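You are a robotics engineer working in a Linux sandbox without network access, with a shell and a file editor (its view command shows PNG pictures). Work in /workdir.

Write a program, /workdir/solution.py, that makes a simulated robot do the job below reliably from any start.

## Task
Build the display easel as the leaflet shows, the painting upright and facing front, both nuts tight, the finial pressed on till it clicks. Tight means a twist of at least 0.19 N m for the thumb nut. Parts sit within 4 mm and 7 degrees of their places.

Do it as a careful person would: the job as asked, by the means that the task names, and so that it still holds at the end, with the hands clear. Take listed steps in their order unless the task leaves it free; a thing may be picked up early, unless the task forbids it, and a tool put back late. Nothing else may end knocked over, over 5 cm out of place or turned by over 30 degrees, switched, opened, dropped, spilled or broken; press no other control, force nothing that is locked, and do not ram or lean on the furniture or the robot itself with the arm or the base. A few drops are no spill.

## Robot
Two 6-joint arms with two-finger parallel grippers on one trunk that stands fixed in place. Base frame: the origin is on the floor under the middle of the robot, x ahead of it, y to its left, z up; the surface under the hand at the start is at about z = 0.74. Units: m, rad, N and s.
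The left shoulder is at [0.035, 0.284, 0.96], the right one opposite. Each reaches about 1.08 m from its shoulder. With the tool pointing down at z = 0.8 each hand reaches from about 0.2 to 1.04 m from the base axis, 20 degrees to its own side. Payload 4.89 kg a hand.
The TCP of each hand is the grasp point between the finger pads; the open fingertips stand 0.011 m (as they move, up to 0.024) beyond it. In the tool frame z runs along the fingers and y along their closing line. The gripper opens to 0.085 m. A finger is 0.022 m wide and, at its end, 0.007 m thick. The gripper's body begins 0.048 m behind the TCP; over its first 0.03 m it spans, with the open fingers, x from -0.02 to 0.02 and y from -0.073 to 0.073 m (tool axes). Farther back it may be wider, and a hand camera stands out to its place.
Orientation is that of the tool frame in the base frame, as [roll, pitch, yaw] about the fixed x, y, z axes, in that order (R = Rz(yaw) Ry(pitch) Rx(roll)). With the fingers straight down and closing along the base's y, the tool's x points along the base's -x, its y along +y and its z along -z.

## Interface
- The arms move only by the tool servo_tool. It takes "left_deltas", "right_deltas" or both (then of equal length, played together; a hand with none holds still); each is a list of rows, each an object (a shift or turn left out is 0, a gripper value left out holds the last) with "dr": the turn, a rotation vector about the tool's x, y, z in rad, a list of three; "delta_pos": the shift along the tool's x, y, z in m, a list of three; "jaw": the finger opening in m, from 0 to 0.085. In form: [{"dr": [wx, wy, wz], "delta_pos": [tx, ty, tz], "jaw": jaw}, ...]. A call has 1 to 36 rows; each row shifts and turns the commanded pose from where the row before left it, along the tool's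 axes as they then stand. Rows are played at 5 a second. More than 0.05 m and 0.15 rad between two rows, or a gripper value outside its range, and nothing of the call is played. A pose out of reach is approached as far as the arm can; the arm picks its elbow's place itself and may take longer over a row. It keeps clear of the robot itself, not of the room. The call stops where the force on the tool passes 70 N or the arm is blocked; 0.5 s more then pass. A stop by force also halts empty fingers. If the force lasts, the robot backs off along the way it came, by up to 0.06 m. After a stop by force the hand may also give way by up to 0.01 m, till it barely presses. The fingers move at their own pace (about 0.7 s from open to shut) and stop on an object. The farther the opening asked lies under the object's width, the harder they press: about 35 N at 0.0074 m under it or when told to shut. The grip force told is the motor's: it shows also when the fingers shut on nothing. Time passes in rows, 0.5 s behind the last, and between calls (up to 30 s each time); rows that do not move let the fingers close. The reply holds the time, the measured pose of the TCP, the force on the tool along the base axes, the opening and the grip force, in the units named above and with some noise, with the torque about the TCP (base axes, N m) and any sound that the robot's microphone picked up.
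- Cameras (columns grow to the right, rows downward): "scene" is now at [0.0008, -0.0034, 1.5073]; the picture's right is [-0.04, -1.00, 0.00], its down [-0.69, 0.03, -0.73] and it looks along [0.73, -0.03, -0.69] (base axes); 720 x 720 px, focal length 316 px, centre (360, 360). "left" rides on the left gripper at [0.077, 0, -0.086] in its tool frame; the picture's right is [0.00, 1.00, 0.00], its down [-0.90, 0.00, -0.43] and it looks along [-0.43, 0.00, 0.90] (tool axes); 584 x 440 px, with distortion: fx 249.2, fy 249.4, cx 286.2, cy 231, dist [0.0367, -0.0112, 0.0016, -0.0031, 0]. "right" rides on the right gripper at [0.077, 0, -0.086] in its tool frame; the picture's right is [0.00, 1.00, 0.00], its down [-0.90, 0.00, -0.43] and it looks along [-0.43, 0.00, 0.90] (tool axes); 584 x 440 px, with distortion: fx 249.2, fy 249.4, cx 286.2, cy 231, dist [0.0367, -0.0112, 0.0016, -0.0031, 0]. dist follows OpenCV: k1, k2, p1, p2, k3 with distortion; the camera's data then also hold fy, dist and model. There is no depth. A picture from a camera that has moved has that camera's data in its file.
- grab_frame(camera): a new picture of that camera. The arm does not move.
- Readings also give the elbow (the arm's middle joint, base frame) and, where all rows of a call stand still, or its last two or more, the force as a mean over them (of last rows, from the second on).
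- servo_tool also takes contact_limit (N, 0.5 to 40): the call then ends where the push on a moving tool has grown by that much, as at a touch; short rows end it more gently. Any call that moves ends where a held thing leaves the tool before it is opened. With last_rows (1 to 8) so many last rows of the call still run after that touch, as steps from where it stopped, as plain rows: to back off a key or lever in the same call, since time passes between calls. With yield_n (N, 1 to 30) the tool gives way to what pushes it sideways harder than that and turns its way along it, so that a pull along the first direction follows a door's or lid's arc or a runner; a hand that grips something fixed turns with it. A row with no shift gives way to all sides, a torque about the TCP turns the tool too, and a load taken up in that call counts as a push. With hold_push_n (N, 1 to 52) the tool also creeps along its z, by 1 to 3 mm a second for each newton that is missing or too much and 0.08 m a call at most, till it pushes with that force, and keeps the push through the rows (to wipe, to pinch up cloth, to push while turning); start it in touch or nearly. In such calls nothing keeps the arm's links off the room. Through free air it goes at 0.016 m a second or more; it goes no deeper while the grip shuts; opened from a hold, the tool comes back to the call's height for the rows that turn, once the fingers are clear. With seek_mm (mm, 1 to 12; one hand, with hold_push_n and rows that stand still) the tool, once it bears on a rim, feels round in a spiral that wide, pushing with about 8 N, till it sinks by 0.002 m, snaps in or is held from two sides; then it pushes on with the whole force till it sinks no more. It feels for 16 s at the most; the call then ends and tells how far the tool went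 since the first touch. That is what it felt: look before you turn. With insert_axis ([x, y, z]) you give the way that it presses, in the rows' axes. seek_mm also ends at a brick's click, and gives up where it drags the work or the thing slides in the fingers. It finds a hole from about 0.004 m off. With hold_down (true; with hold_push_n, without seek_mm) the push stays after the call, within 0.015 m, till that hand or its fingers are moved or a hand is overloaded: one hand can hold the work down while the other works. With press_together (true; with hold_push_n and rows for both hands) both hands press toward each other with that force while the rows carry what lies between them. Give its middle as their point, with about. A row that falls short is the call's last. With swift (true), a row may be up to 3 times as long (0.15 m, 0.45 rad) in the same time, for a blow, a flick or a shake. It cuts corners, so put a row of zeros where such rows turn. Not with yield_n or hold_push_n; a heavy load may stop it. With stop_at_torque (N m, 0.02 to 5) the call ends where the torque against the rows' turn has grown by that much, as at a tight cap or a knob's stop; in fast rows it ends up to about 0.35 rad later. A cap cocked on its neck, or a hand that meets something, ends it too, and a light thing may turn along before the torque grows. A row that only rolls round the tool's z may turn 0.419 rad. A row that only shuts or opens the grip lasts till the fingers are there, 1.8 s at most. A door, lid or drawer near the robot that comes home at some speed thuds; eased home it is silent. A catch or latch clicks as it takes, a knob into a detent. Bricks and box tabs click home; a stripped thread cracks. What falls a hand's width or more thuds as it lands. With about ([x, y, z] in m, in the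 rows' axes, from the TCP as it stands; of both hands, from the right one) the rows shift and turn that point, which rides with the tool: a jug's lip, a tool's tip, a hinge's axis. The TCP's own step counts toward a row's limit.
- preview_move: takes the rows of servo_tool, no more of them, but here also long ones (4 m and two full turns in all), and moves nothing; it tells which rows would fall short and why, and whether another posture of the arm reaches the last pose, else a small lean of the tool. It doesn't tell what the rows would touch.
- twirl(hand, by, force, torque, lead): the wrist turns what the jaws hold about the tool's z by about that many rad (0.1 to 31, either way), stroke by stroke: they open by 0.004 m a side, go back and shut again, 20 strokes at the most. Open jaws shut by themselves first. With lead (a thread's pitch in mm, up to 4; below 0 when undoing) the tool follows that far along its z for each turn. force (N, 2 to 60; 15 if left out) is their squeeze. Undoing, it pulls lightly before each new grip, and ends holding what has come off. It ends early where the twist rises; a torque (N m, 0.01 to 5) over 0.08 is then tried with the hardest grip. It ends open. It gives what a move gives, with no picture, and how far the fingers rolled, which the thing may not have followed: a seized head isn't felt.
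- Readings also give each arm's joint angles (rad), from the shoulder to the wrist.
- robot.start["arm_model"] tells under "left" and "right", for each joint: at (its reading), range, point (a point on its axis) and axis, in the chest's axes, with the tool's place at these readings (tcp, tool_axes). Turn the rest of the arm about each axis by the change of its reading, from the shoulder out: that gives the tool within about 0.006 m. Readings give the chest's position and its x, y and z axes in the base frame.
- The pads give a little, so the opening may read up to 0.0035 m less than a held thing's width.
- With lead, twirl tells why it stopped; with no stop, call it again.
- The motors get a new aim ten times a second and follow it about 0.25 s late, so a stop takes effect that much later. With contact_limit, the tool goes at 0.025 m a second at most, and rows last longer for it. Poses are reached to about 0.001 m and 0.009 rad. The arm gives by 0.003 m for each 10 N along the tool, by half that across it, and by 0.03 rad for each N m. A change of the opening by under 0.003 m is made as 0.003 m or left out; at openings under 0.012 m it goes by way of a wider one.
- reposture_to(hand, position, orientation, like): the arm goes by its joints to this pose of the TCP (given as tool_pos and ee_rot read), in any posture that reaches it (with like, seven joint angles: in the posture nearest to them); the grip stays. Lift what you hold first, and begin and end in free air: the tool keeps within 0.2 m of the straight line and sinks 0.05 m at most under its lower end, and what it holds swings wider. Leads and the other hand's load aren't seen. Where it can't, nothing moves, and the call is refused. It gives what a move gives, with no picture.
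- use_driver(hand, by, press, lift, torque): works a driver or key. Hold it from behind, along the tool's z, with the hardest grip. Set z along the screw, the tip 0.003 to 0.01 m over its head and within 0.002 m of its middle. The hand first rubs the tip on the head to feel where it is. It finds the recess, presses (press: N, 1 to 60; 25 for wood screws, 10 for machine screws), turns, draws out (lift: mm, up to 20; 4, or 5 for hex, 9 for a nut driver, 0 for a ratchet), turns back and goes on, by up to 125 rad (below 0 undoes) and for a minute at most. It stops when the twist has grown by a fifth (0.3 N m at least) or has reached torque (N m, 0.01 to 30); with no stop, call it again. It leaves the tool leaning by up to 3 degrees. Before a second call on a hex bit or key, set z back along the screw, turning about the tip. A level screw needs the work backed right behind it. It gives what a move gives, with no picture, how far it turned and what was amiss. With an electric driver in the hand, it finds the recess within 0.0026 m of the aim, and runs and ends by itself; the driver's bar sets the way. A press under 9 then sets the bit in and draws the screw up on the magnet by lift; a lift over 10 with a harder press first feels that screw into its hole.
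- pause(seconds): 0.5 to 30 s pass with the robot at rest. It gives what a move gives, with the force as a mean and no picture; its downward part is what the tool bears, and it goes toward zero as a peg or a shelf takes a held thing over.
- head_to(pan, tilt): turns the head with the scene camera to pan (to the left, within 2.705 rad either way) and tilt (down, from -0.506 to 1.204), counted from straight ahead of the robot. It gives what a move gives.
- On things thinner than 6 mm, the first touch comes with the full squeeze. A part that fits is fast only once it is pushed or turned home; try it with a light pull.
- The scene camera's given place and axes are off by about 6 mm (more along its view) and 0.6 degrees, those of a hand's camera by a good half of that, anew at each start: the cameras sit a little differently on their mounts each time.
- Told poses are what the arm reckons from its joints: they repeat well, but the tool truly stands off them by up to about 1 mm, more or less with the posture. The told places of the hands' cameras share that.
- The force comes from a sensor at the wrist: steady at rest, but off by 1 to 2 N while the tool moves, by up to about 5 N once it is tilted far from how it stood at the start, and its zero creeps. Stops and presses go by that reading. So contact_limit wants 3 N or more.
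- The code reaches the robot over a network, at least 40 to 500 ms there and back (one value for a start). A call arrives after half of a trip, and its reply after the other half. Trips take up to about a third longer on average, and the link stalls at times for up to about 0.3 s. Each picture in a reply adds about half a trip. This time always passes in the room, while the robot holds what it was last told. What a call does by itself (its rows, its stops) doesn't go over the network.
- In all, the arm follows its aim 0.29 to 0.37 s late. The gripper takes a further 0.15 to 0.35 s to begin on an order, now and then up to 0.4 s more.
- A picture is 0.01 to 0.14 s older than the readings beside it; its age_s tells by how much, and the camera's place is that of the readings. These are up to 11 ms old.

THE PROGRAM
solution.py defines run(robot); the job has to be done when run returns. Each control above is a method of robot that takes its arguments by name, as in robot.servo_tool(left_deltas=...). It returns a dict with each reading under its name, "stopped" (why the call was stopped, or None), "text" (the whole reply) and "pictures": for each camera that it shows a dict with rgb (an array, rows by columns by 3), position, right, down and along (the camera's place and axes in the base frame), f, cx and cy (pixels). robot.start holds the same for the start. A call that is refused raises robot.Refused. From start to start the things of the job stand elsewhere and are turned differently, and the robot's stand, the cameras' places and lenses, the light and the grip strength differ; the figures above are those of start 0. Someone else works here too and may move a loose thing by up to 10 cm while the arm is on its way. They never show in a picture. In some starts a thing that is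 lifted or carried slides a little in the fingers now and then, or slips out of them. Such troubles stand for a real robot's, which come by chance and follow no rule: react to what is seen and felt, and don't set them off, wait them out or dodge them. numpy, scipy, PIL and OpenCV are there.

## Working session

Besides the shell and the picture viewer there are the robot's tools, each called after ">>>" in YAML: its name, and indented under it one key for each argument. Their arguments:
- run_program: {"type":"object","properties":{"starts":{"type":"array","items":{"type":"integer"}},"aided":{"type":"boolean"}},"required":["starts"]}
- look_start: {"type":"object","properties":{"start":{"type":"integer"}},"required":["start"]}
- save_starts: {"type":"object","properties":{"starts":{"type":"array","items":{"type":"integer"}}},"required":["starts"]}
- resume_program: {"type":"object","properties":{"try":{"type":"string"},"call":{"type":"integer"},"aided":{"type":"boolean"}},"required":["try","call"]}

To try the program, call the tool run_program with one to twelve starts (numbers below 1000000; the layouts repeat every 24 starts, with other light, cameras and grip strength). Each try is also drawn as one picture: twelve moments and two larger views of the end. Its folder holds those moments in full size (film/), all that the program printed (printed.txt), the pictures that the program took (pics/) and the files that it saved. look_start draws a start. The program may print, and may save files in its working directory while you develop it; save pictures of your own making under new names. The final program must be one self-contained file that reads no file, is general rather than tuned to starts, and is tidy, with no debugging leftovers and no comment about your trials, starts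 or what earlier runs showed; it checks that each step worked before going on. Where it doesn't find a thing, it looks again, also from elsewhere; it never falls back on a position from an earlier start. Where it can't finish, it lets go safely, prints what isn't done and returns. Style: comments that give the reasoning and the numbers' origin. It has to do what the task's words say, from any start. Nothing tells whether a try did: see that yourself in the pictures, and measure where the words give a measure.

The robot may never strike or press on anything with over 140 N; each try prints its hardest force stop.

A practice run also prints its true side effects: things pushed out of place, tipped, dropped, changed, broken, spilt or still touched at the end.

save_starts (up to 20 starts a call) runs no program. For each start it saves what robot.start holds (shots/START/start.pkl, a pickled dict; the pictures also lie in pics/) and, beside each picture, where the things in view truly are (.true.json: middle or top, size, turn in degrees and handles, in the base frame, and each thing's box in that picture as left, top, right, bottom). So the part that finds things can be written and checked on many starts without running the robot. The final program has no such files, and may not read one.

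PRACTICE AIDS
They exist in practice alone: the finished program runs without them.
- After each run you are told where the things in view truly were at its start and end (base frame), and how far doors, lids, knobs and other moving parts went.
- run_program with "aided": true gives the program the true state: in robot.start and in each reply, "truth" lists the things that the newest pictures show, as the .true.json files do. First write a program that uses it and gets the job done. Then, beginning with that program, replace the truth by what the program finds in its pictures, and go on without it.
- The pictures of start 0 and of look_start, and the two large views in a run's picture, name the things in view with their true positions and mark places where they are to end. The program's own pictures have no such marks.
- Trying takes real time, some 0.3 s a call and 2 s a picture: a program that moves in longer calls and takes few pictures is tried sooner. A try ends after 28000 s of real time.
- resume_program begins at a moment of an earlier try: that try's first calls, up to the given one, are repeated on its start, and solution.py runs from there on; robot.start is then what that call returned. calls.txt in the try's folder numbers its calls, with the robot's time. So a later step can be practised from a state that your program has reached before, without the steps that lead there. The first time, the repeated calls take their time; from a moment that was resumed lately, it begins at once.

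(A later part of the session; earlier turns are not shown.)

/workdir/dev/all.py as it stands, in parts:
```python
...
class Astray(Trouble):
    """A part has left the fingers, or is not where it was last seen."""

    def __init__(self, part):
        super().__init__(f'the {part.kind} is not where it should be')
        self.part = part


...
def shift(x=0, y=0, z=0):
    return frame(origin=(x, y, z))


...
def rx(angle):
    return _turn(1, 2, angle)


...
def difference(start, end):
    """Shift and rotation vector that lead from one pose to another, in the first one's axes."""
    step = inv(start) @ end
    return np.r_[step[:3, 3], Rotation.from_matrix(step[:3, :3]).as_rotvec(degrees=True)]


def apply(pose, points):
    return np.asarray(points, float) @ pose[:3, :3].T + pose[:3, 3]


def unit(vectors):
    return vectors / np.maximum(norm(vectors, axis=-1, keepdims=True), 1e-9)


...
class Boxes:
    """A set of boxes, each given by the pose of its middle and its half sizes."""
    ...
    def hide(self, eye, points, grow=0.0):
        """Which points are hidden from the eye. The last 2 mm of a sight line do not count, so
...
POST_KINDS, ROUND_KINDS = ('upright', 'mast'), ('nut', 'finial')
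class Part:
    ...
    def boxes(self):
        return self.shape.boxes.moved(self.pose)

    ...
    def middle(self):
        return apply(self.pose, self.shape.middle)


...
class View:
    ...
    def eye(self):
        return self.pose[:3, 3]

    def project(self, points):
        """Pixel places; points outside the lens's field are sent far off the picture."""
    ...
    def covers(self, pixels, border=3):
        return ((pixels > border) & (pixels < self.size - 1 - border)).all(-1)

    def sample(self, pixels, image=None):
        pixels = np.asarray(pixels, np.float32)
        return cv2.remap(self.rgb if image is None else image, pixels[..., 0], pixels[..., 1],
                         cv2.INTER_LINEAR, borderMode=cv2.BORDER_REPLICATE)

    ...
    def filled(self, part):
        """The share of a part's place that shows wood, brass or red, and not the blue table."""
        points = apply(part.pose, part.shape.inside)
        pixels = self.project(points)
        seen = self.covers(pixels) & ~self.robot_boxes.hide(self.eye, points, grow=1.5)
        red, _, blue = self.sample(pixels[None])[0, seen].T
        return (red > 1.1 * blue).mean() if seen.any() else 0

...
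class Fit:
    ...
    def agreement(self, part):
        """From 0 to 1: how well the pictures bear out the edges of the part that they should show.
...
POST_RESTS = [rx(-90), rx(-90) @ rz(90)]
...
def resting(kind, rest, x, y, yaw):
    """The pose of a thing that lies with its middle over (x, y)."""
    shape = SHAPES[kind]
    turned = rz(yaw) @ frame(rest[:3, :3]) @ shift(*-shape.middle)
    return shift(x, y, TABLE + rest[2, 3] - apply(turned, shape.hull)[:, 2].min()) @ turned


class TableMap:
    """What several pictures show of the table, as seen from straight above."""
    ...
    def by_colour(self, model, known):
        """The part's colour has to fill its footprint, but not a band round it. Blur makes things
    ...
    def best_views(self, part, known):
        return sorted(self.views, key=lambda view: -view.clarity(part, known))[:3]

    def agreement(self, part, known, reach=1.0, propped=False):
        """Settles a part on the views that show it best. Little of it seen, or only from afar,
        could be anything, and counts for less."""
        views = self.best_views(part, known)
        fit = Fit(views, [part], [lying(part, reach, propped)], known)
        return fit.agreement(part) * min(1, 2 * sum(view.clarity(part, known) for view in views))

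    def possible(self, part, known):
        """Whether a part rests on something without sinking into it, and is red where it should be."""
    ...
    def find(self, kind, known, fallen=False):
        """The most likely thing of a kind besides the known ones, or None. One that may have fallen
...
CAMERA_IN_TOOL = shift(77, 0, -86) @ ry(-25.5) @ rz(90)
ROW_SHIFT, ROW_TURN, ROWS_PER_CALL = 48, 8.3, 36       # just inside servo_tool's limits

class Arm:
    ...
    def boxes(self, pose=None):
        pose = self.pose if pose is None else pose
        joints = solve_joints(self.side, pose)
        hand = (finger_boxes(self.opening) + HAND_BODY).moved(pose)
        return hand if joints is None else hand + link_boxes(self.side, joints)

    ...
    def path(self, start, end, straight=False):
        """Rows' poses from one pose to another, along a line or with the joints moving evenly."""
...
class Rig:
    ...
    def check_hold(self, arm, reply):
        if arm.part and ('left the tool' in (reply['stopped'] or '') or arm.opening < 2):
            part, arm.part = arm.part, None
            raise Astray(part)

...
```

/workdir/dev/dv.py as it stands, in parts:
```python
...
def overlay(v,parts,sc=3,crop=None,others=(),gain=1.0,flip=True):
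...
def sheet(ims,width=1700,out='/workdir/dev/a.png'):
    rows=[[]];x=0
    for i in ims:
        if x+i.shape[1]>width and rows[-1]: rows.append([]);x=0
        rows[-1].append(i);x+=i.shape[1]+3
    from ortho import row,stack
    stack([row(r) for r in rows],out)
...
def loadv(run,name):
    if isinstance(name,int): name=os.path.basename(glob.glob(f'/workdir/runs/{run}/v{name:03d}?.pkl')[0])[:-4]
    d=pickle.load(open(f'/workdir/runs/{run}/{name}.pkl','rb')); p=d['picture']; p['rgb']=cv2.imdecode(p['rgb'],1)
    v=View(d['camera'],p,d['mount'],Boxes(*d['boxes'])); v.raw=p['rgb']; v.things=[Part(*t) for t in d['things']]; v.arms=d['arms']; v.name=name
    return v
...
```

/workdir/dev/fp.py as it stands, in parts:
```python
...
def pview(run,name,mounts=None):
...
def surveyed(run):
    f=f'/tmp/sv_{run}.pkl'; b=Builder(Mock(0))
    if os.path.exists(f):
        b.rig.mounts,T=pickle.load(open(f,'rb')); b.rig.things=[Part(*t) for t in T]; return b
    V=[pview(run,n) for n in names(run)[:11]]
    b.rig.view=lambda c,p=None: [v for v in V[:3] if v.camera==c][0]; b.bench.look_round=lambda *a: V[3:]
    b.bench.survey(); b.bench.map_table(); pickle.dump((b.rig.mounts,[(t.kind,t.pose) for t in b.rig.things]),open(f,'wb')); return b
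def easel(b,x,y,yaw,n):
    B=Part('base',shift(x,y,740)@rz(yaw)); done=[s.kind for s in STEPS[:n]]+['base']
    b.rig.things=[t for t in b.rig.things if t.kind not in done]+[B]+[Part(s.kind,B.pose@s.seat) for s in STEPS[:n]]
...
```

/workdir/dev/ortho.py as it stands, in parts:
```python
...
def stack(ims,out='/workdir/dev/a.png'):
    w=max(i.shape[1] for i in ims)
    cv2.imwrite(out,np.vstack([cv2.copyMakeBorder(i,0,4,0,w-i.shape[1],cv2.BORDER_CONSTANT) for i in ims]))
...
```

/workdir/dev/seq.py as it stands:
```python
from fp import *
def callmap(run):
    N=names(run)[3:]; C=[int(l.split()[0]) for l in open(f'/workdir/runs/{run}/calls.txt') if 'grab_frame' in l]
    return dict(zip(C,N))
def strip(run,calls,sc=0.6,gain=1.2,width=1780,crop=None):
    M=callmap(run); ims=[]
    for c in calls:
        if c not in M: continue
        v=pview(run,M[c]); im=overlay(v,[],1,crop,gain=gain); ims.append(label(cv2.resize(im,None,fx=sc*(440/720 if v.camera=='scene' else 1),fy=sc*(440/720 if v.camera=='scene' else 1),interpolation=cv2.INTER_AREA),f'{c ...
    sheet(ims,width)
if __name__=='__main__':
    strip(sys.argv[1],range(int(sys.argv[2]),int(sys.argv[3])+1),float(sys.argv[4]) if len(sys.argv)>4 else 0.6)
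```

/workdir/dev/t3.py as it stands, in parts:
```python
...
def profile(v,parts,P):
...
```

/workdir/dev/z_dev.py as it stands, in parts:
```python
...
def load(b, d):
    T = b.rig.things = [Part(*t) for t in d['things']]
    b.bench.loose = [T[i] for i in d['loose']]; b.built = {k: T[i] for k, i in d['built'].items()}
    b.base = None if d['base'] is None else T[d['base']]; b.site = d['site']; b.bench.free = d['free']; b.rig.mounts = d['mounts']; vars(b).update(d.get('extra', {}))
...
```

View /workdir/dev/a.png

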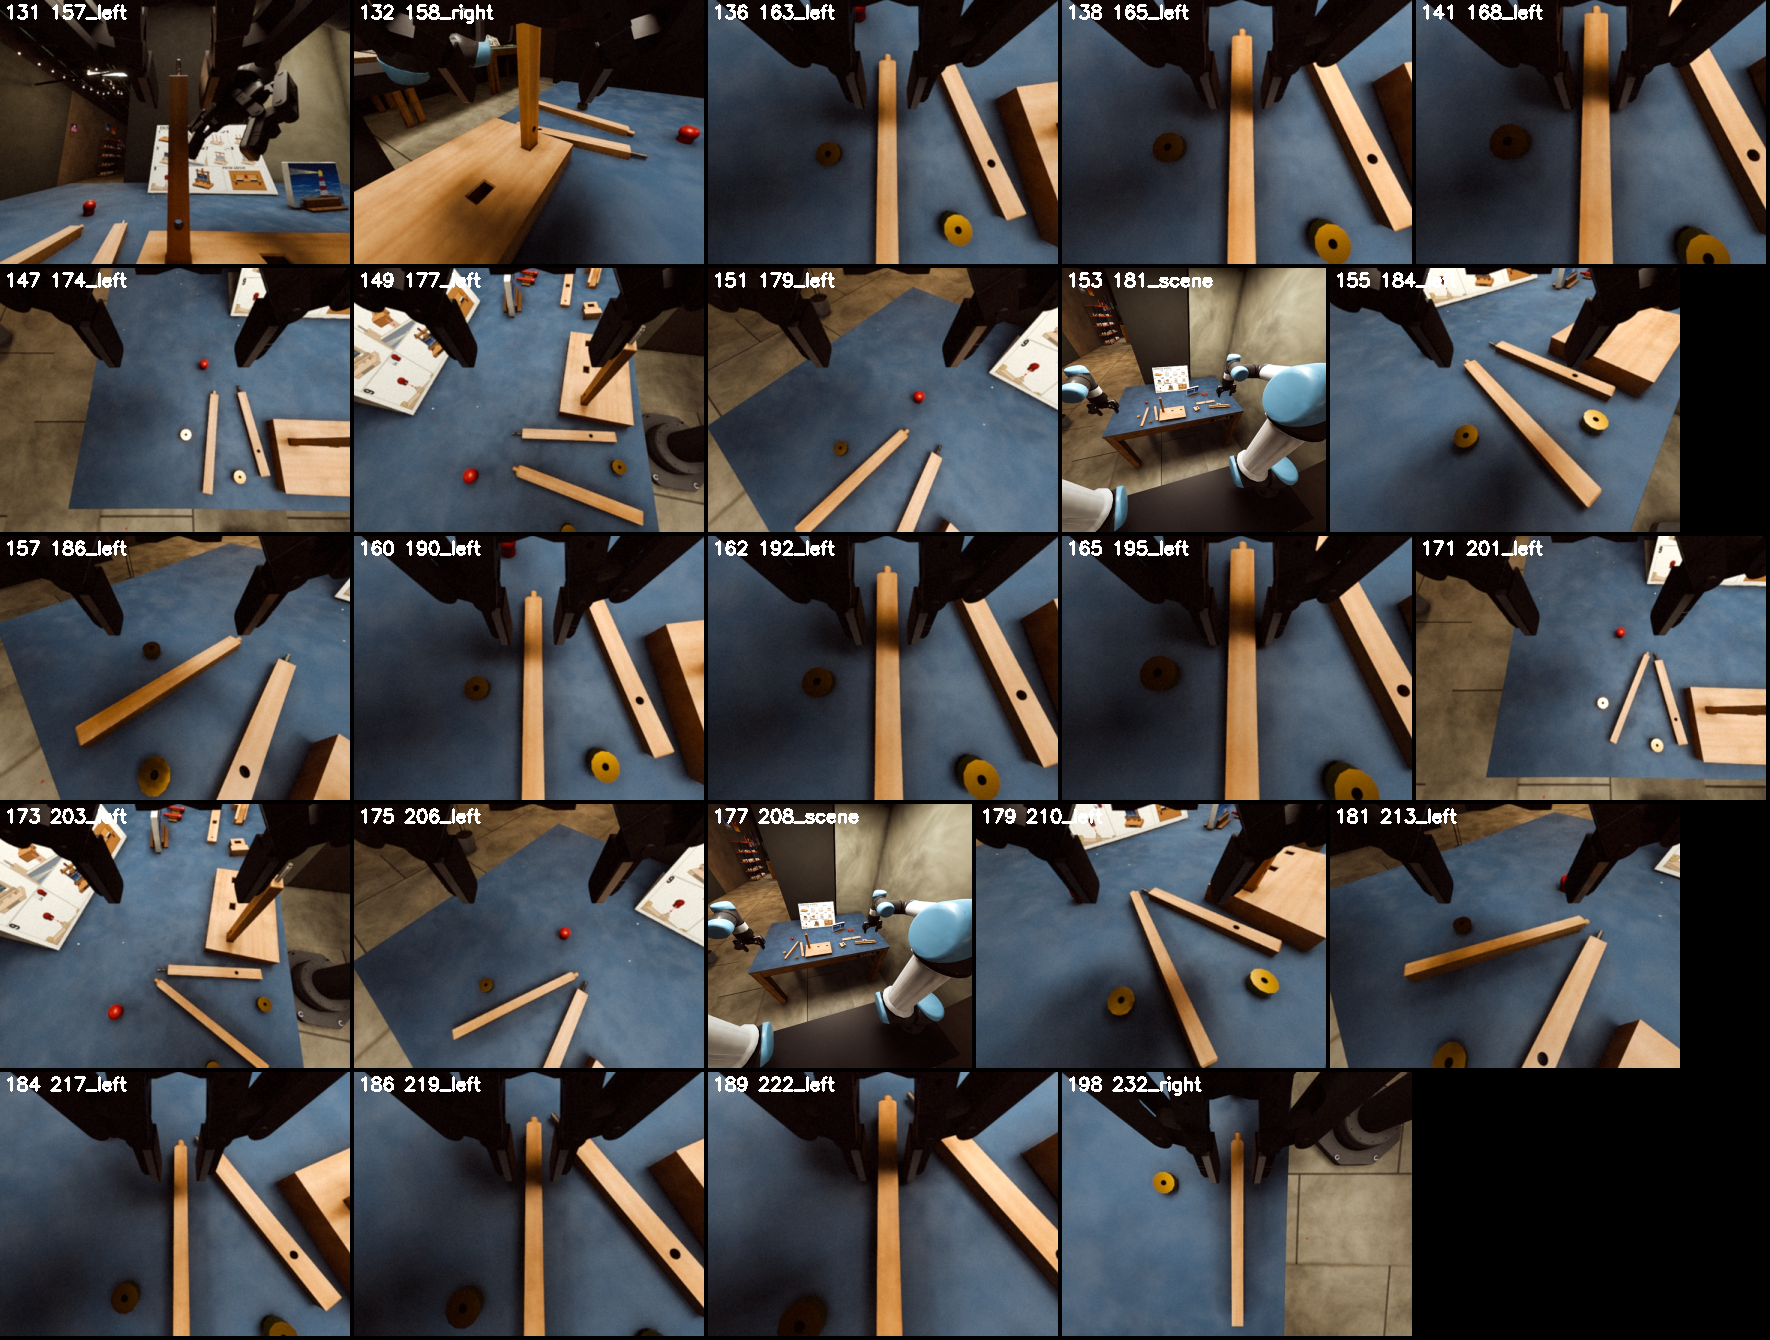

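```bash
cd /workdir/dev; export OMP_NUM_THREADS=1 OPENBLAS_NUM_THREADS=1; python seq.py 040_start137 198 293 0.5
```

```text
(no output)
```

View /workdir/dev/a.png

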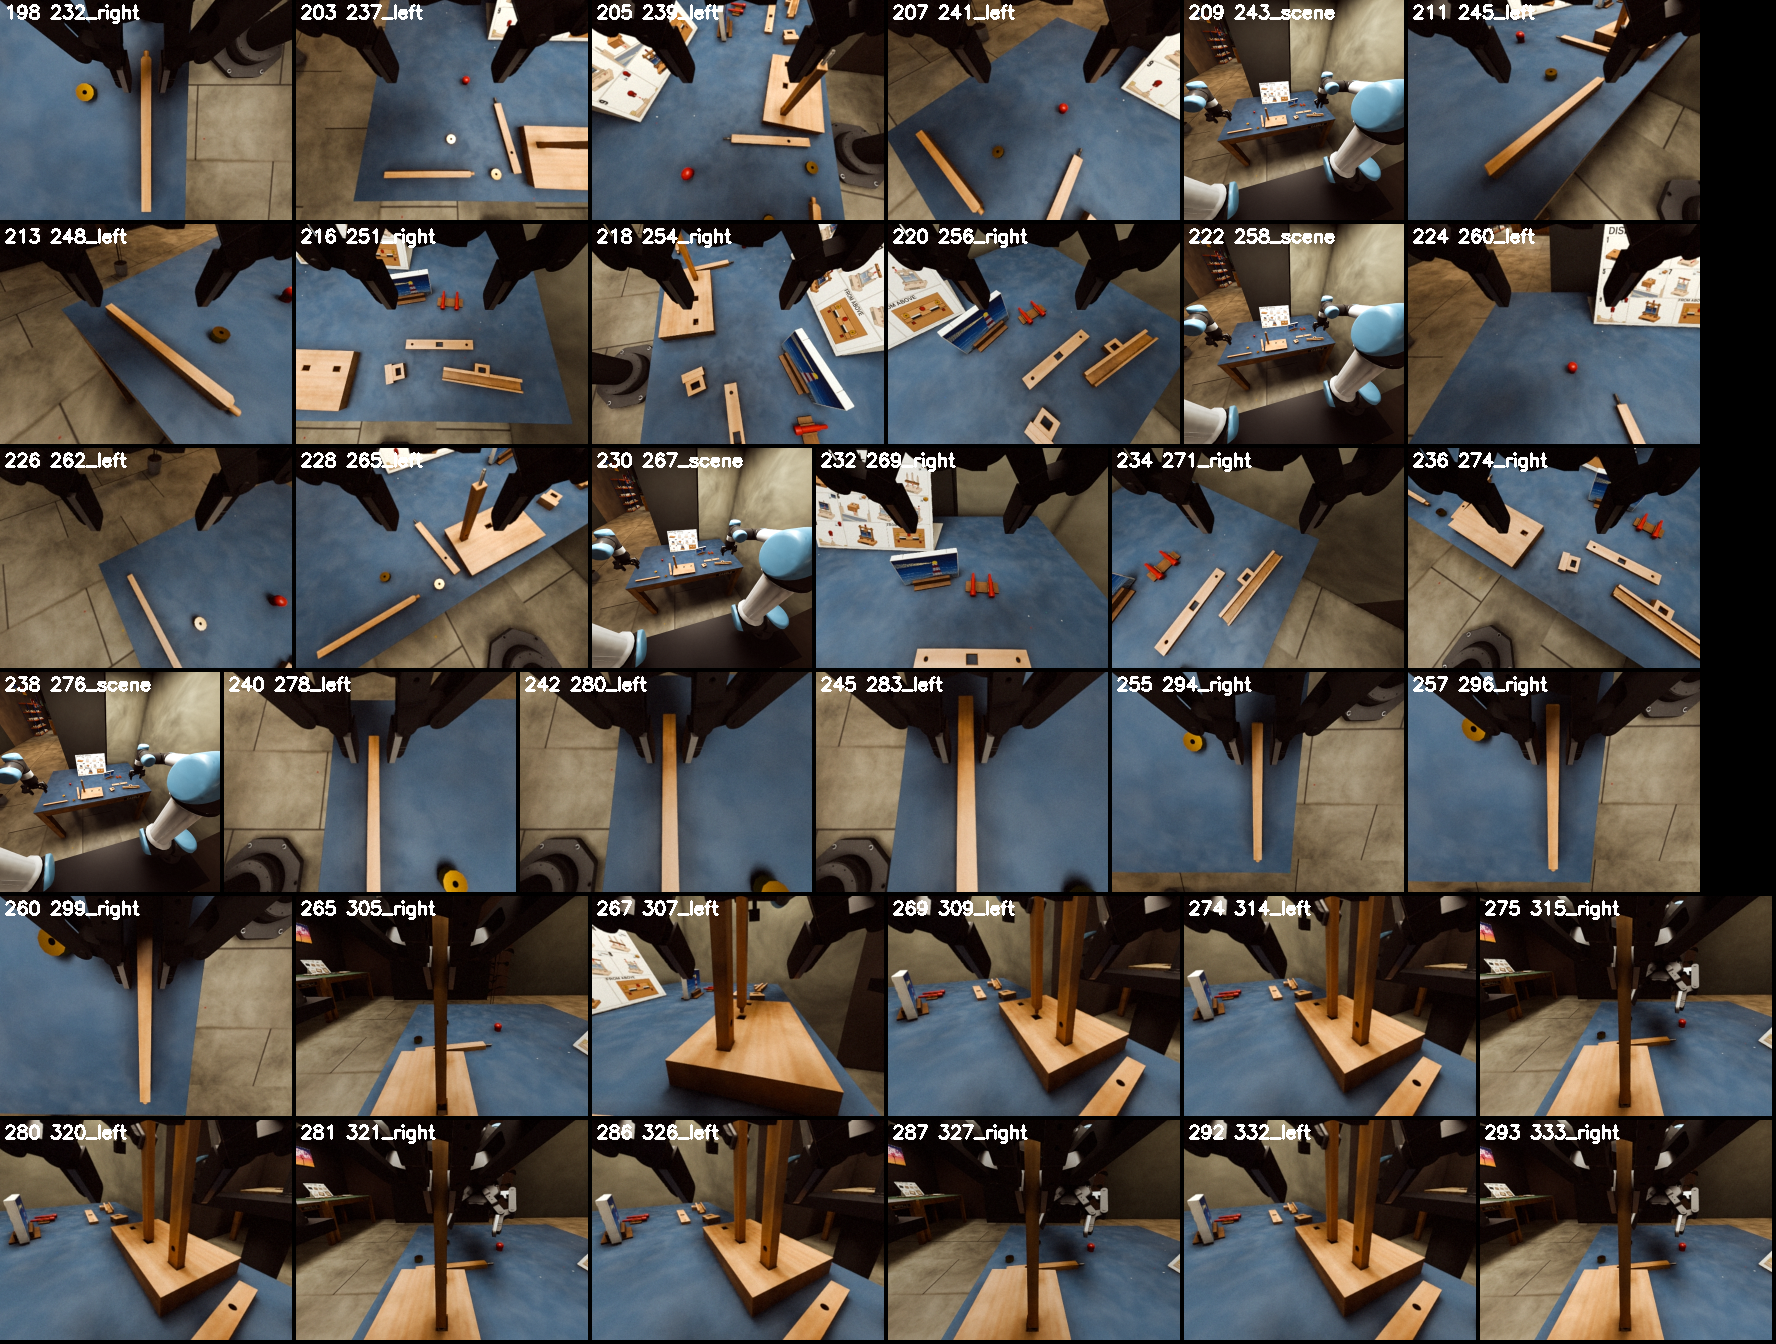

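```bash
cd /workdir/dev; export OMP_NUM_THREADS=1 OPENBLAS_NUM_THREADS=1; nproc; cat > t1.py <<'E'
from seq import *
run='040_start137'; M=callmap(run); b=surveyed(run); mo=b.rig.mounts
for k in mo: print(k,difference(np.eye(4),mo[k]))
V=lambda c: pview(run,M[c],mo)
easel(b,711,22,-90,1)
T=[t for t in b.rig.things if t.kind not in('mast',)]
T+=[Part('upright',resting('upright',POST_RESTS[0],776,184,-80))]
for t in T:
    if t.kind=='nut': print(t.middle)
views=[V(c) for c in (203,205,207,209)]
tall=[t for t in T if t.middle[2]>780]
for extra in ((),(211,213)):
    tm=TableMap(views+[V(c) for c in extra],tall)
    p=tm.find('mast',T,fallen=True); print(p.middle,p.pose[:3,2],p.pose[:3,0],tm.agreement(p,T),[v.name for v in tm.best_views(p,T)])
    for rest in POST_RESTS:
        for sc,pose in itertools.islice(tm.by_colour(Part('mast',resting('mast',rest,0,0,0)),T),4):
            q=Part('mast',pose); m0=q.middle; a=tm.agreement(q,T,4); print('  ',round(sc,2),m0,q.middle,q.pose[:3,2],q.pose[:3,0],round(a,2),tm.possible(q,T))
pickle.dump([(t.kind,t.pose) for t in T],open('/tmp/T137.pkl','wb'))
sheet([overlay(V(c),[p],2,20) for c in (198,203,211,213)])
E
time python t1.py
```

```text
1
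left [ 1.04  1.55  7.63 -0.16  0.1  -0.05]
right [-3.34  2.49 -2.72  0.05 -0.22 -0.36]
scene [-3.58  3.36  2.83 -0.48  0.53 -0.08]
[977.22 244.02 747.  ]
[753.33 342.48 747.  ]
[664.49 413.03 750.  ] [-0.01  1.    0.  ] [ 0.  0. -1.] 0.5154020112448431 ['241_left', '237_left', '243_scene']
   0.85 [663. 406. 747.] [660.88 402.36 747.  ] [ 0.02 -1.    0.  ] [-1.   -0.02  0.  ] 0.31 True
   0.84 [663. 412. 747.] [665.77 415.51 747.  ] [0. 1. 0.] [ 1. -0.  0.] 0.33 True
   0.62 [663. 325. 747.] [661.88 322.57 747.  ] [ 0.02 -1.    0.  ] [-1.   -0.02  0.  ] 0.22 True
   0.61 [666. 331. 747.] [665.68 332.87 747.  ] [0. 1. 0.] [ 1. -0.  0.] 0.26 True
   0.81 [666. 403. 750.] [664.49 402.14 750.  ] [ 0. -1.  0.] [-0. -0. -1.] 0.43 True
   0.8 [666. 403. 750.] [664.49 413.03 750.  ] [-0.01  1.    0.  ] [ 0.  0. -1.] 0.52 True
   0.69 [ 777. -335.  750.] [ 774.53 -346.4   750.  ] [-0.01  1.    0.  ] [ 0.  0. -1.] 0.13 True
   0.67 [ 780. -344.  750.] [ 772.97 -350.89  750.  ] [-0.35 -0.94  0.  ] [-0. -0. -1.] 0.09 False
[664.46 413.57 750.  ] [-0.01  1.    0.  ] [ 0.  0. -1.] 0.38900260419681254 ['245_left', '248_left', '241_left']
   0.81 [666. 403. 747.] [665.55 402.54 747.  ] [ 0.01 -1.    0.  ] [-1.   -0.01  0.  ] 0.2 True
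   0.78 [666. 406. 747.] [665.66 412.46 747.  ] [0. 1. 0.] [ 1. -0.  0.] 0.19 True
   0.59 [666. 322. 747.] [665.34 321.   747.  ] [-0.01 -1.    0.  ] [-1.    0.01  0.  ] 0.23 True
   0.56 [666. 325. 747.] [665.83 324.4  747.  ] [0.01 1.   0.  ] [ 1.   -0.01  0.  ] 0.09 True
   0.69 [ 777. -335.  750.] [ 774.53 -346.4   750.  ] [-0.01  1.    0.  ] [ 0.  0. -1.] 0.13 True
   0.67 [663. 409. 750.] [664.46 413.57 750.  ] [-0.01  1.    0.  ] [ 0.  0. -1.] 0.39 True
   0.67 [ 780. -344.  750.] [ 772.97 -350.89  750.  ] [-0.35 -0.94  0.  ] [-0. -0. -1.] 0.09 False
   0.65 [663. 403. 750.] [664.6  402.38 750.  ] [ 0.01 -1.    0.  ] [-0. -0. -1.] 0.32 True
real	1m37.485s
user	1m36.897s
sys	0m0.575s
```

View /workdir/dev/a.png

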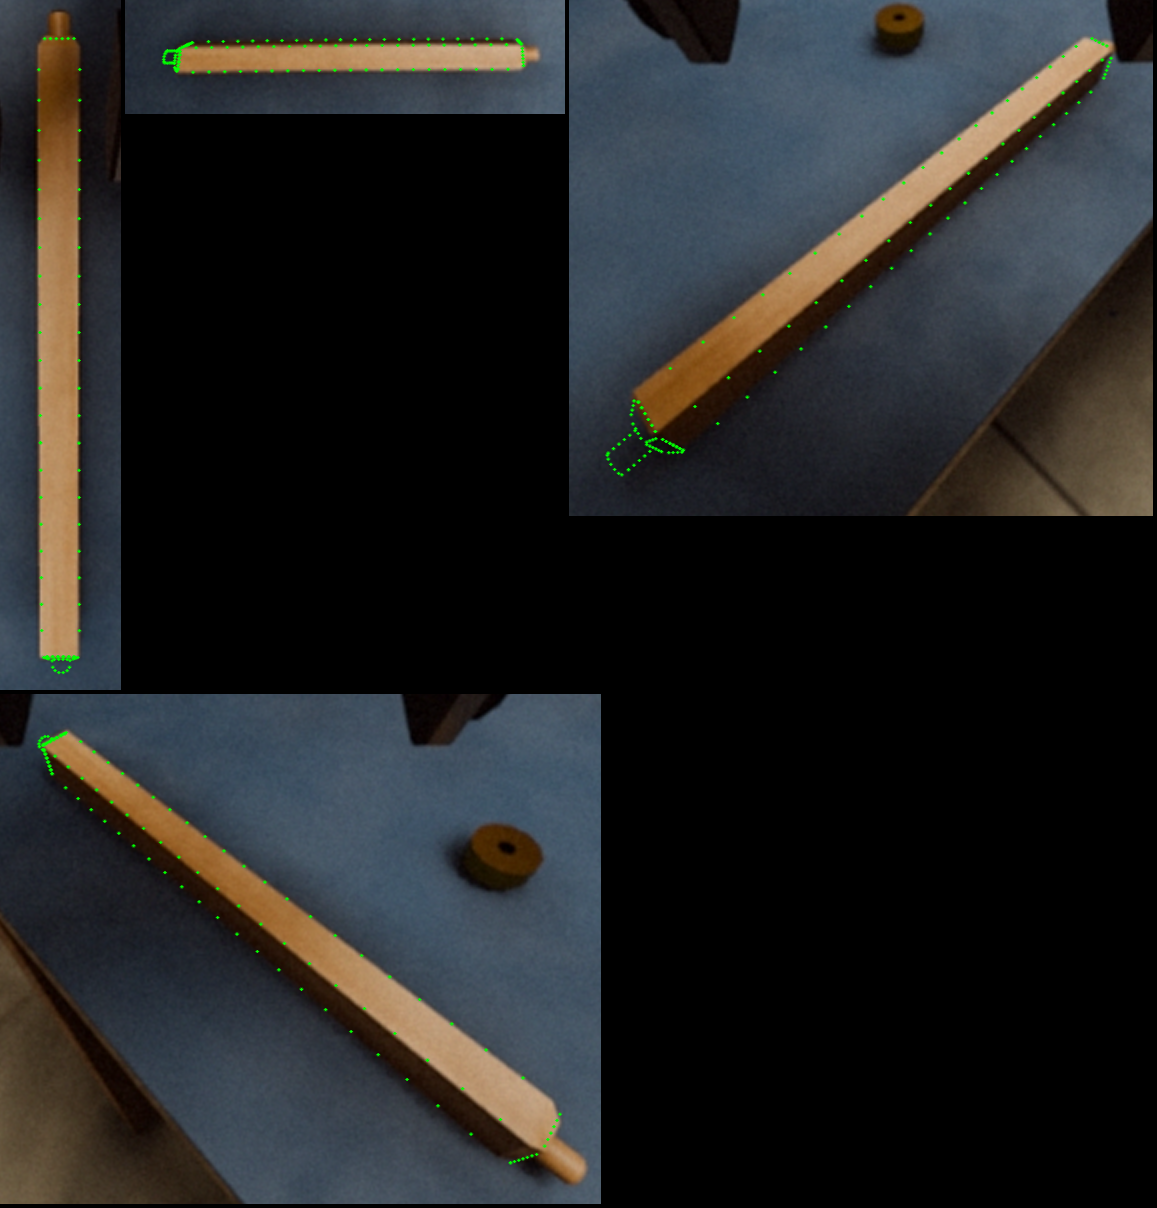

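```bash
cd /workdir/dev; export OMP_NUM_THREADS=1 OPENBLAS_NUM_THREADS=1; wc -l ../runs/040_start140/calls.txt; tail -62 ../runs/040_start140/calls.txt | tr '\n' ';' | sed 's/servo_tool/S/g; s/grab_frame/G/g'; n=$(tail -1 ../runs/040_start140/calls.txt | cut -d' ' -f1); python seq.py 040_start140 $((n-60)) $n 0.6
```

```text
428 ../runs/040_start140/calls.txt
367 749.2 s G;368 752.4 s S;369 752.6 s G;370 753.0 s G;371 755.5 s S;372 757.1 s S;373 757.4 s G;374 757.8 s G;375 762.6 s S;376 767.6 s S;377 770.5 s S;378 770.7 s G;379 772.3 s S;380 772.6 s G;381 773.8 s S;382 775.9 s S;383 776.1 s G;384 778.4 s S;385 779.8 s S;386 788.1 s S;387 788.4 s G;388 793.1 s S;389 793.3 s G;390 799.0 s S;391 799.2 s G;392 801.4 s S;393 802.5 s S;394 803.6 s S;395 804.7 s S;396 804.9 s G;397 805.3 s G;398 810.3 s S;399 811.8 s S;400 813.5 s S;401 813.7 s G;402 814.1 s G;403 820.9 s S;404 825.8 s S;405 830.8 s S;406 831.1 s G;407 832.5 s S;408 832.7 s G;409 834.0 s S;410 836.1 s S;411 836.3 s G;412 838.6 s S;413 840.0 s S;414 843.4 s S;415 848.1 s S;416 851.1 s S;417 851.4 s G;418 855.9 s S;419 856.1 s G;420 862.0 s S;421 862.2 s G;422 865.5 s S;423 865.8 s G;424 892.8 s S;425 893.0 s G;426 897.9 s S;427 898.2 s G;428 901.9 s S;
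```

View /workdir/dev/a.png

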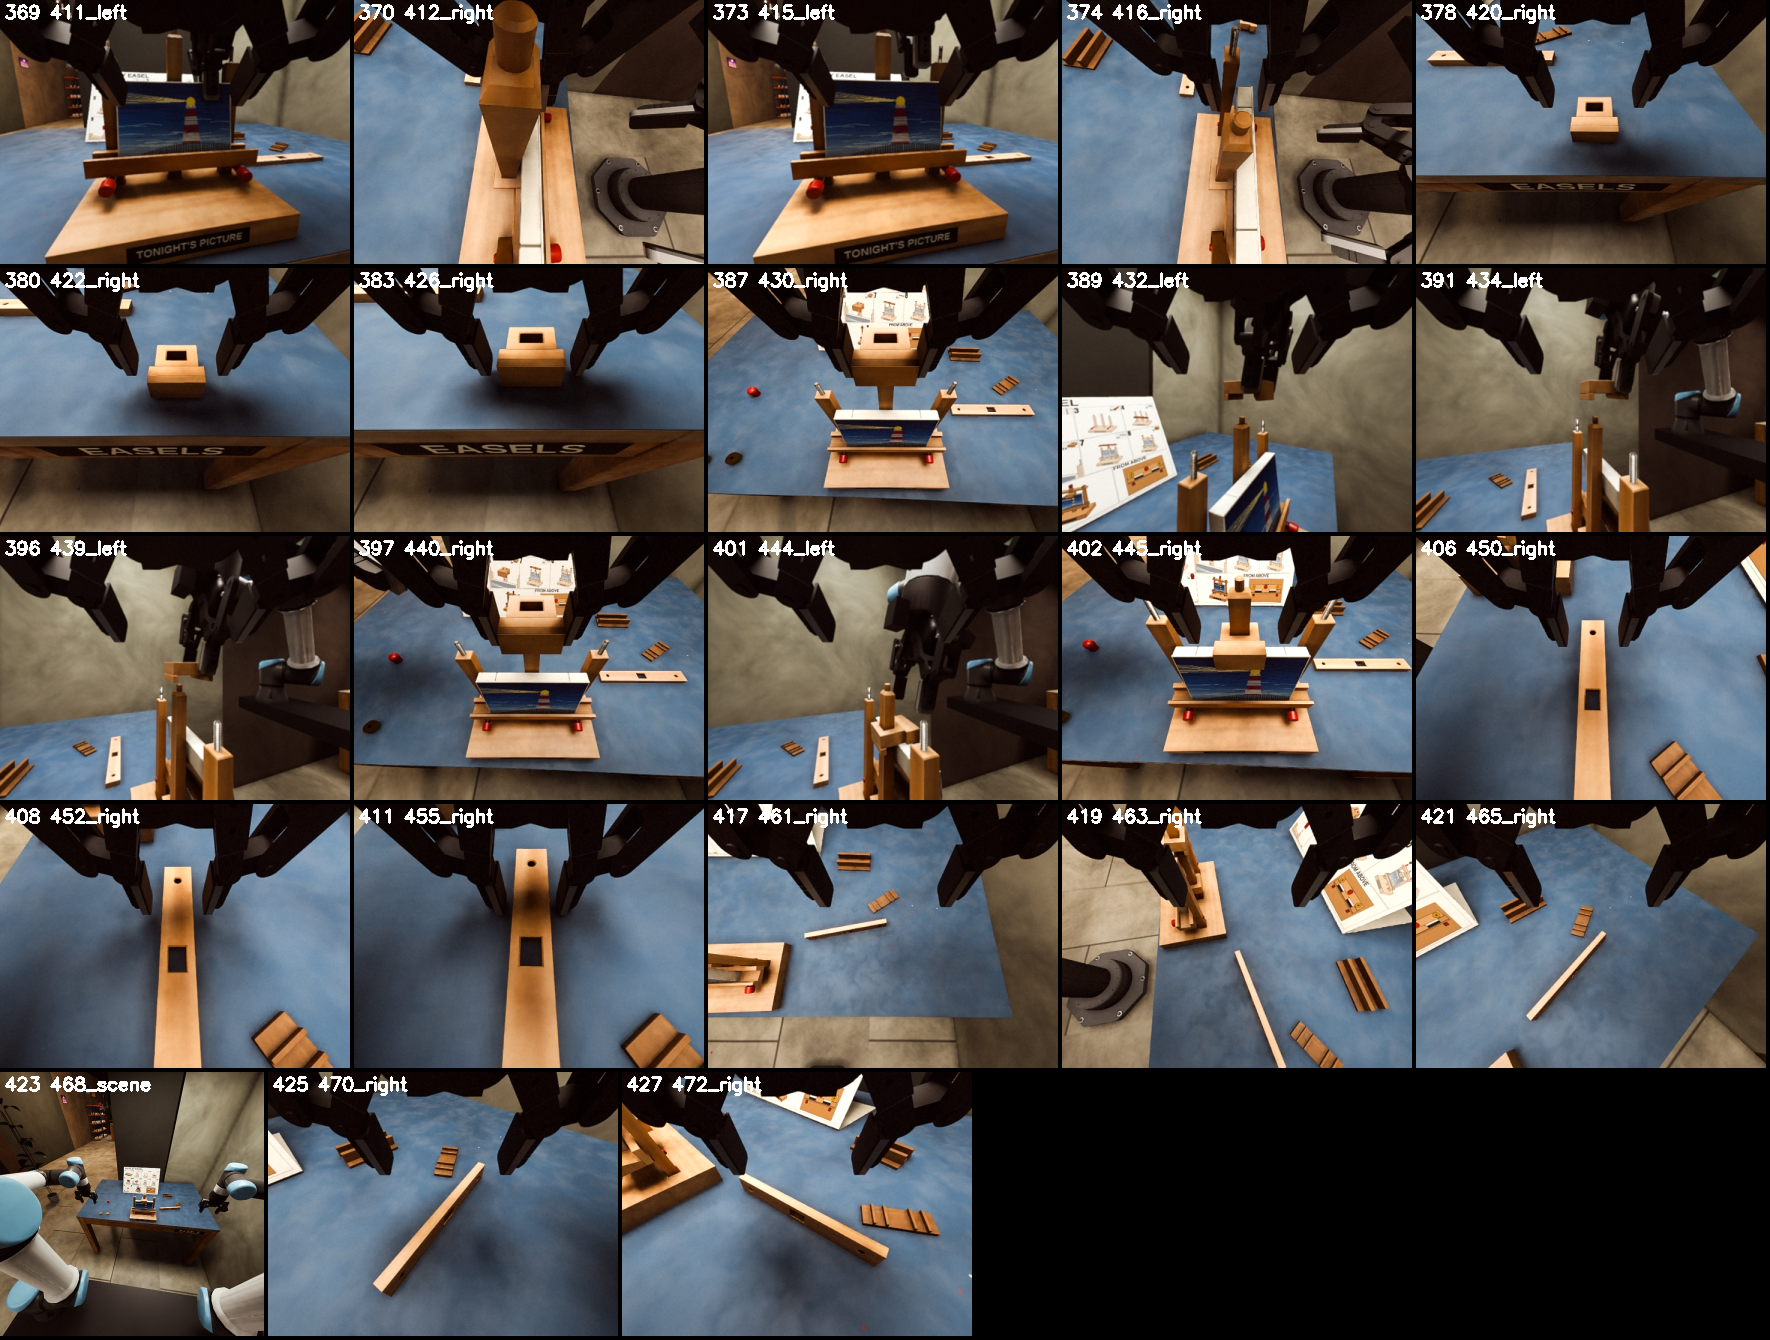

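```bash
cd /workdir/runs; for d in */; do f=$d/printed.txt; [ -f $d/log.txt ] && f=$d/log.txt; [ -f $f ] || continue; s=$(grep -h -o -E "left the tool|FORCED DROP [a-z]+|Trouble: the [a-z]+ is not where" $f | sed 's/Trouble: the //; s/ is not where//; s/left the tool/SLIP/' | tr '\n' ' '); [ -n "$s" ] && echo "$d $s"; done; cat ../dev/mr.py; ls ../dev
```

```text
009_start0/ SLIP SLIP 
012_start6/ SLIP base 
013_start4/ mast 
014_start4/ mast peg 
023_start0/ peg clamp 
023_start1/ clamp 
023_start2/ SLIP upright mast 
023_start6/ SLIP upright nut 
023_start7/ upright 
023_start8/ ledge 
024_start0/ base 
024_start1/ SLIP upright peg 
024_start10/ base base nut 
024_start11/ upright 
024_start13/ mast 
024_start7/ SLIP upright 
025_start14/ FORCED DROP upright FORCED DROP mast FORCED DROP upright FORCED DROP upright FORCED DROP mast FORCED DROP ledge FORCED DROP rail FORCED DROP nut FORCED DROP peg FORCED DROP finial FORCED DROP nut FORCED DROP peg FORCED DROP painting 
025_start15/ FORCED DROP upright FORCED DROP upright FORCED DROP upright FORCED DROP mast FORCED DROP ledge FORCED DROP clamp FORCED DROP rail FORCED DROP nut FORCED DROP peg FORCED DROP finial FORCED DROP nut FORCED DROP peg FORCED DROP painting 
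025_start16/ FORCED DROP upright FORCED DROP mast FORCED DROP upright FORCED DROP ledge FORCED DROP clamp FORCED DROP rail FORCED DROP nut FORCED DROP peg FORCED DROP finial FORCED DROP nut FORCED DROP peg FORCED DROP painting 
025_start17/ FORCED DROP upright FORCED DROP mast FORCED DROP upright FORCED DROP upright FORCED DROP ledge FORCED DROP clamp FORCED DROP nut FORCED DROP peg FORCED DROP nut FORCED DROP peg FORCED DROP painting 
026_start38/ clamp 
026_start42/ SLIP base 
026_start45/ SLIP base SLIP base SLIP base SLIP base SLIP base mast 
030_start46/ SLIP base 
030_start49/ upright 
030_start50/ SLIP base 
030_start52/ SLIP clamp 
030_start69/ clamp SLIP nut 
032_start103/ mast finial 
033_start125/ base nut 
033_start126/ base 
033_start127/ upright 
033_start128/ upright 
033_start129/ base mast 
033_start130/ base base 
033_start131/ base rail nut 
033_start132/ base 
033_start134/ base upright 
036_start134/ SLIP SLIP 
040_start135/ rail rail 
040_start137/ upright mast mast mast mast 
040_start138/ nut 
040_start139/ upright 
040_start140/ mast rail 
040_start141/ clamp 
040_start144/ mast 
# every rest of every top part, at a few places
import mc
from mc import *
dv.ATTEMPTS=3
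RI=[0]
def displace(b,kind,rng):
    p=rng.choice(b.bench.of_kind(kind)); others=boxes_of(t for t in b.rig.things if t is not p)
    for _ in range(400):
        c=np.array([810,220*np.sign(p.middle[1])])+rng.normal(0,60,2)
        q=Part(kind,resting(kind,RESTS[kind][RI[0]],*c,rng.uniform(0,360)))
        if q.boxes.gap(others)>1 and b.bench.free[covered([q],5)].all() and q.middle[0]<1080: p.pose=q.pose; print('  rest',RI[0],end=' '); return p
mc.displace=displace
names=sys.argv[1].split(','); K=int(sys.argv[2])
for seed in map(int,sys.argv[3:]):
    rng=np.random.default_rng(seed); b=make(seed,rng)
    b.rig.park(*b.rig.arms); b.place_base(); b.fetch_outliers()
    for st in STEPS:
        if st.name.split()[-1] in names and st.name!='left nut':
            for RI[0] in range(1,len(RESTS[st.kind])): tryit(b,seed,st.name,st.kind,lambda c:c.attempt(c.install,st),rng,K)
        if st.kind=='finial': b.snug_pegs()
        b.install(st)
__pycache__
a.png
all.py
b.png
cal.py
cfg.py
drops.py
dv.py
ed.py
fails
fit005.pkl
fp.py
kin0.py
layouts.png
layouts.py
lib0.py
mb.py
mc.py
mc1.txt
mk.sh
mock.py
mont.py
mp.py
mr.py
mt.py
o1.txt
o2.txt
ortho.py
prof.out
seq.py
sv.py
t.py
t1.py
t2.py
t3.py
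t4.py
t5.py
t6.py
t7.py
t8.py
t9.py
x_drop.py
z_dev.py
```

```bash
cd /workdir/dev; export OMP_NUM_THREADS=1 OPENBLAS_NUM_THREADS=1; cat ed.py; cat mc.py; ls /tmp/sv_*; ls -d ../runs/03*/ ../runs/04*/ | tr '\n' ' '; ls ../runs/030_start49 | head -30 | tr '\n' ' '
```

```text
def edit(p, *pairs):
    s=open(p).read()
    for a,b in pairs:
        if isinstance(a,tuple):
            i=s.index(a[0]); j=s.index(a[1],i) if a[1] else len(s); s=s[:i]+b+s[j:]
        else:
            assert s.count(a)==1,(p,a,s.count(a)); s=s.replace(a,b)
    open(p,'w').write(s)
# displacement Monte Carlo: shift the part about to be used and see whether a plan remains
from mock import *
import dv, copy
def make(seed,rng):
    R=Mock(seed); b=Builder(R); P,F=true_scene(seed)
    for p in P: p.pose=shift(*rng.normal(0,1,2),0)@shift(*p.middle)@rz(rng.normal(0,1))@shift(*-p.middle)@p.pose
    b.rig.things=P+F+[Part('leaflet',shift(1150,0,740)@rz(-90))]; b.bench.loose=list(P); b.bench.free=(GRID_X>600)&(abs(GRID_Y)<600)
    return b
class FF:
    def agreement(s,p): return 1
dv.Fit=lambda *a,**k: FF(); Rig.view=lambda s,c,picture=None:1; Bench.still_there=Bench.right_way_round=lambda *a:True; Builder.measure=lambda *a,**k: FF()
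Builder.tighten=Builder.press_home=Builder.check=lambda *a:True; Builder.put_in_nut=lambda s,st,arm:(s.rig.park(s.rig.other(arm)),True)[1]
_pick=Bench.take_hold
def pk(s,part,g): s.rig.robot.width=g.hold.width; _pick(s,part,g)
Bench.take_hold=pk
def _drag(s,part,_d=Bench.drag):
    m=part.middle
    try: _d(s,part)
    except Astray: print('  dragged',part.kind,m.round(),(part.middle-m).round()); raise
Bench.drag=_drag
def _lose(s,part): pass
Bench.lose=_lose
def clone(b):
    st=b.rig.robot.start; memo={id(st):st}
    for sh in SHAPES.values(): memo[id(sh)]=sh
    for hs in HOLDS.values():
        for h in hs: memo[id(h)]=h
    return copy.deepcopy(b,memo)
def displace(b,kind,rng):
    p=rng.choice(b.bench.of_kind(kind)); others=boxes_of(t for t in b.rig.things if t is not p)
    for _ in range(100):
        a=rng.uniform(0,360); q=Part(kind,shift(*rz(a)[:3,0]*rng.uniform(50,100))@p.pose)
        if kind=='peg': q.pose=resting('peg',RESTS['peg'][0],*q.middle[:2],heading(q.pose[:,0]))
        if q.boxes.gap(others)>8 and b.bench.free[covered([q],5)].all() and q.middle[0]<1080: p.pose=q.pose; return p
def tryit(b,seed,name,kind,f,rng,K):
    for k in range(K):
        c=clone(b); p=displace(c,kind,rng)
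        if p is None: continue
        if kind in('upright','peg','nut') and name!='base':
            pass
        snap=pickle.dumps((name,[(t.kind,t.pose) for t in c.rig.things],[c.rig.things.index(x) for x in c.bench.loose],{n:c.rig.things.index(x) for n,x in c.built.items()},c.site,c.rig.things.index(p))); m=p.middle; h=heading(p.pose[:,0]); t=time.time()
        try: f(c); print('ok',seed,name,f'{time.time()-t:.0f}',flush=True)
        except Trouble as e:
            print('FAIL',seed,name,k,m.round(),round(h),e,f'{time.time()-t:.0f}s',flush=True); open(f'/workdir/dev/fails/{seed}_{name.replace(" ","")}_{k}.pkl','wb').write(snap)
def restore(f):
    name,T,loose,built,site,ip=pickle.load(open(f'/workdir/dev/fails/{f}.pkl','rb')); b=make(0,np.random.default_rng(0)); T=b.rig.things=[Part(*t) for t in T]; b.bench.loose=[T[i] for i in loose]; b.built={k:T[i] for k,i in built.items()}; b.site=site
    if name!='base': b.base=[t for t in T if t.kind=='base'][0]
    for a in b.rig.arms: a.pose=b.rig.robot.P[a.side]=a.home
    return b,T[ip],name
if __name__=='__main__':
  os.makedirs('/workdir/dev/fails',exist_ok=True); K=int(sys.argv[1])
  for seed in map(int,sys.argv[2:]):
    rng=np.random.default_rng(seed); b=make(seed,rng)
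    try:
        b.rig.park(*b.rig.arms)
        tryit(b,seed,'base','base',lambda c:c.attempt(c.place_base),rng,K)
        b.place_base(); b.fetch_outliers()
        for st in STEPS:
            if st.name in('mast','right upright','left peg','ledge','clamp','rail','right nut','finial'): tryit(b,seed,st.name,st.kind,lambda c:c.attempt(c.install,st),rng,K)
            if st.kind=='finial': b.snug_pegs()
            b.install(st)
    except Trouble as e: print('FAIL plain',seed,e,flush=True)
/tmp/sv_032_start103.pkl
/tmp/sv_033_start131.pkl
/tmp/sv_033_start134.pkl
/tmp/sv_040_start137.pkl
../runs/030_start46/ ../runs/030_start47/ ../runs/030_start49/ ../runs/030_start50/ ../runs/030_start51/ ../runs/030_start52/ ../runs/030_start66/ ../runs/030_start69/ ../runs/031_start69/ ../runs/032_start101/ ../runs/032_start102/ ../runs/032_start103/ ../runs/032_start104/ ../runs/032_start105/ ../runs/032_start106/ ../runs/032_start107/ ../runs/032_start108/ ../runs/032_start109/ ../runs/032_start110/ ../runs/032_start111/ ../runs/032_start112/ ../runs/033_start125/ ../runs/033_start126/ ../runs/033_start127/ ../runs/033_start128/ ../runs/033_start129/ ../runs/033_start130/ ../runs/033_start131/ ../runs/033_start132/ ../runs/033_start133/ ../runs/033_start134/ ../runs/034_start134/ ../runs/035_start134/ ../runs/036_start134/ ../runs/037_start134/ ../runs/038_start134/ ../runs/039_start131/ ../runs/040_start135/ ../runs/040_start136/ ../runs/040_start137/ ../runs/040_start138/ ../runs/040_start139/ ../runs/040_start140/ ../runs/040_start141/ ../runs/040_start142/ ../runs/040_start143/ ../runs/040_start144/ calls.txt film film.png log.txt m084.pkl m090.pkl m096.pkl m102.pkl m108.pkl m116.pkl m122.pkl m128.pkl m133.pkl m151.pkl m157.pkl m163.pkl m169.pkl m175.pkl m180.pkl m211.pkl m217.pkl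 m223.pkl m228.pkl m243.pkl m249.pkl m255.pkl m261.pkl m269.pkl m285.pkl m290.pkl 
```

```bash
cd /workdir/dev; export OMP_NUM_THREADS=1 OPENBLAS_NUM_THREADS=1; cat > t2.py <<'E'
from seq import *
def tip(self, post):
    (root, radius), (end, _) = post.shape.solids[-1].profile
    points = apply(post.pose, np.linspace((0, 0, root + 2), (0, 0, end - 1), 5))
    aside = (radius + 3.5) * unit(np.cross(post.pose[:3, 2], points - self.eye))
    points = np.stack([points - aside, points, points + aside])
    pixels = self.project(points)
    body = Boxes(post.boxes.poses[:-1], post.boxes.halves[:-1]) + self.robot_boxes
    hidden = body.hide(self.eye, (points + 40 * unit(points - self.eye)).reshape(-1, 3), 0.5)
    seen = (self.covers(pixels) & ~hidden.reshape(3, -1)).all(0)
    left, middle, right = np.log(self.sample(pixels) + 10)
    contrast = np.minimum(norm(middle - left, axis=1), norm(middle - right, axis=1))
    return contrast[seen].mean() if seen.any() else np.nan, seen.sum()
def rev(p): return Part(p.kind,p.pose@shift(z=p.shape.solids[-1].profile[0,0])@rx(180))
if __name__=='__main__':
  out=[]
  for run in sorted(glob.glob('/workdir/runs/02[346]_*')+glob.glob('/workdir/runs/030_*')):
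    run=os.path.basename(run)
    if not os.path.exists(f'/workdir/runs/{run}/s_survey.pkl'): continue
    fs=sorted(glob.glob(f'/workdir/runs/{run}/v[01]???.pkl'))
    for f in fs:
        v=loadv(run,os.path.basename(f)[:-4]); T=v.things
        if not T:
            d=pickle.load(open(f'/workdir/runs/{run}/s_survey.pkl','rb')); T=[Part(*t) for t in d['things']]; v.pose=v.pose@d['mounts'][v.camera]
        held=[T[a[2]] for a in v.arms if a[2]] if v.things else []
        for p in T:
            if p.kind in POST_KINDS and abs(p.pose[2,2])<0.1 and p not in held and v.filled(p)>0.9:
                a,na=tip(v,p); r,nr=tip(v,rev(p))
                out.append((run,v.name,p.kind,v.camera,norm(v.eye-apply(p.pose,(0,0,225))),a,na,norm(v.eye-p.pose[:3,3]),r,nr))
  pickle.dump(out,open('/tmp/tips.pkl','wb'))
  for kind in POST_KINDS:
    for lo,hi in((0,200),(200,300),(300,450),(450,700),(700,2000)):
        A=[o[5] for o in out if o[2]==kind and lo<o[4]<=hi and o[6]>1]; R=[o[8] for o in out if o[2]==kind and lo<o[7]<=hi and o[9]>1]
        print(kind,lo,hi,len(A),np.percentile(A,[2,10,50,90]) if A else '',len(R),np.percentile(R,[10,50,90,98]) if R else '')
E
time python t2.py
```

```text
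upright 0 200 118 [0.43 0.46 0.6  0.85] 64 [0.03 0.06 0.11 0.14]
upright 200 300 208 [0.03 0.42 0.57 0.92] 96 [0.03 0.08 0.25 0.39]
upright 300 450 482 [0.08 0.32 0.44 1.05] 606 [0.03 0.05 0.15 0.43]
upright 450 700 366 [0.1  0.23 0.39 0.77] 199 [0.03 0.06 0.24 0.56]
upright 700 2000 138 [0.05 0.06 0.15 0.34] 137 [0.01 0.03 0.06 0.08]
mast 0 200 31 [0.78 0.95 1.3  1.54] 35 [0.05 0.1  0.21 0.3 ]
mast 200 300 36 [0.85 1.06 1.23 1.3 ] 22 [0.04 0.08 0.37 0.37]
mast 300 450 185 [0.66 0.71 1.02 1.3 ] 335 [0.03 0.07 0.18 0.4 ]
mast 450 700 44 [0.19 0.34 0.75 1.03] 44 [0.05 0.09 0.15 0.26]
mast 700 2000 1 [0.62 0.62 0.62 0.62] 2 [0.08 0.09 0.1  0.11]
real	0m48.885s
user	0m31.042s
sys	0m1.294s
```

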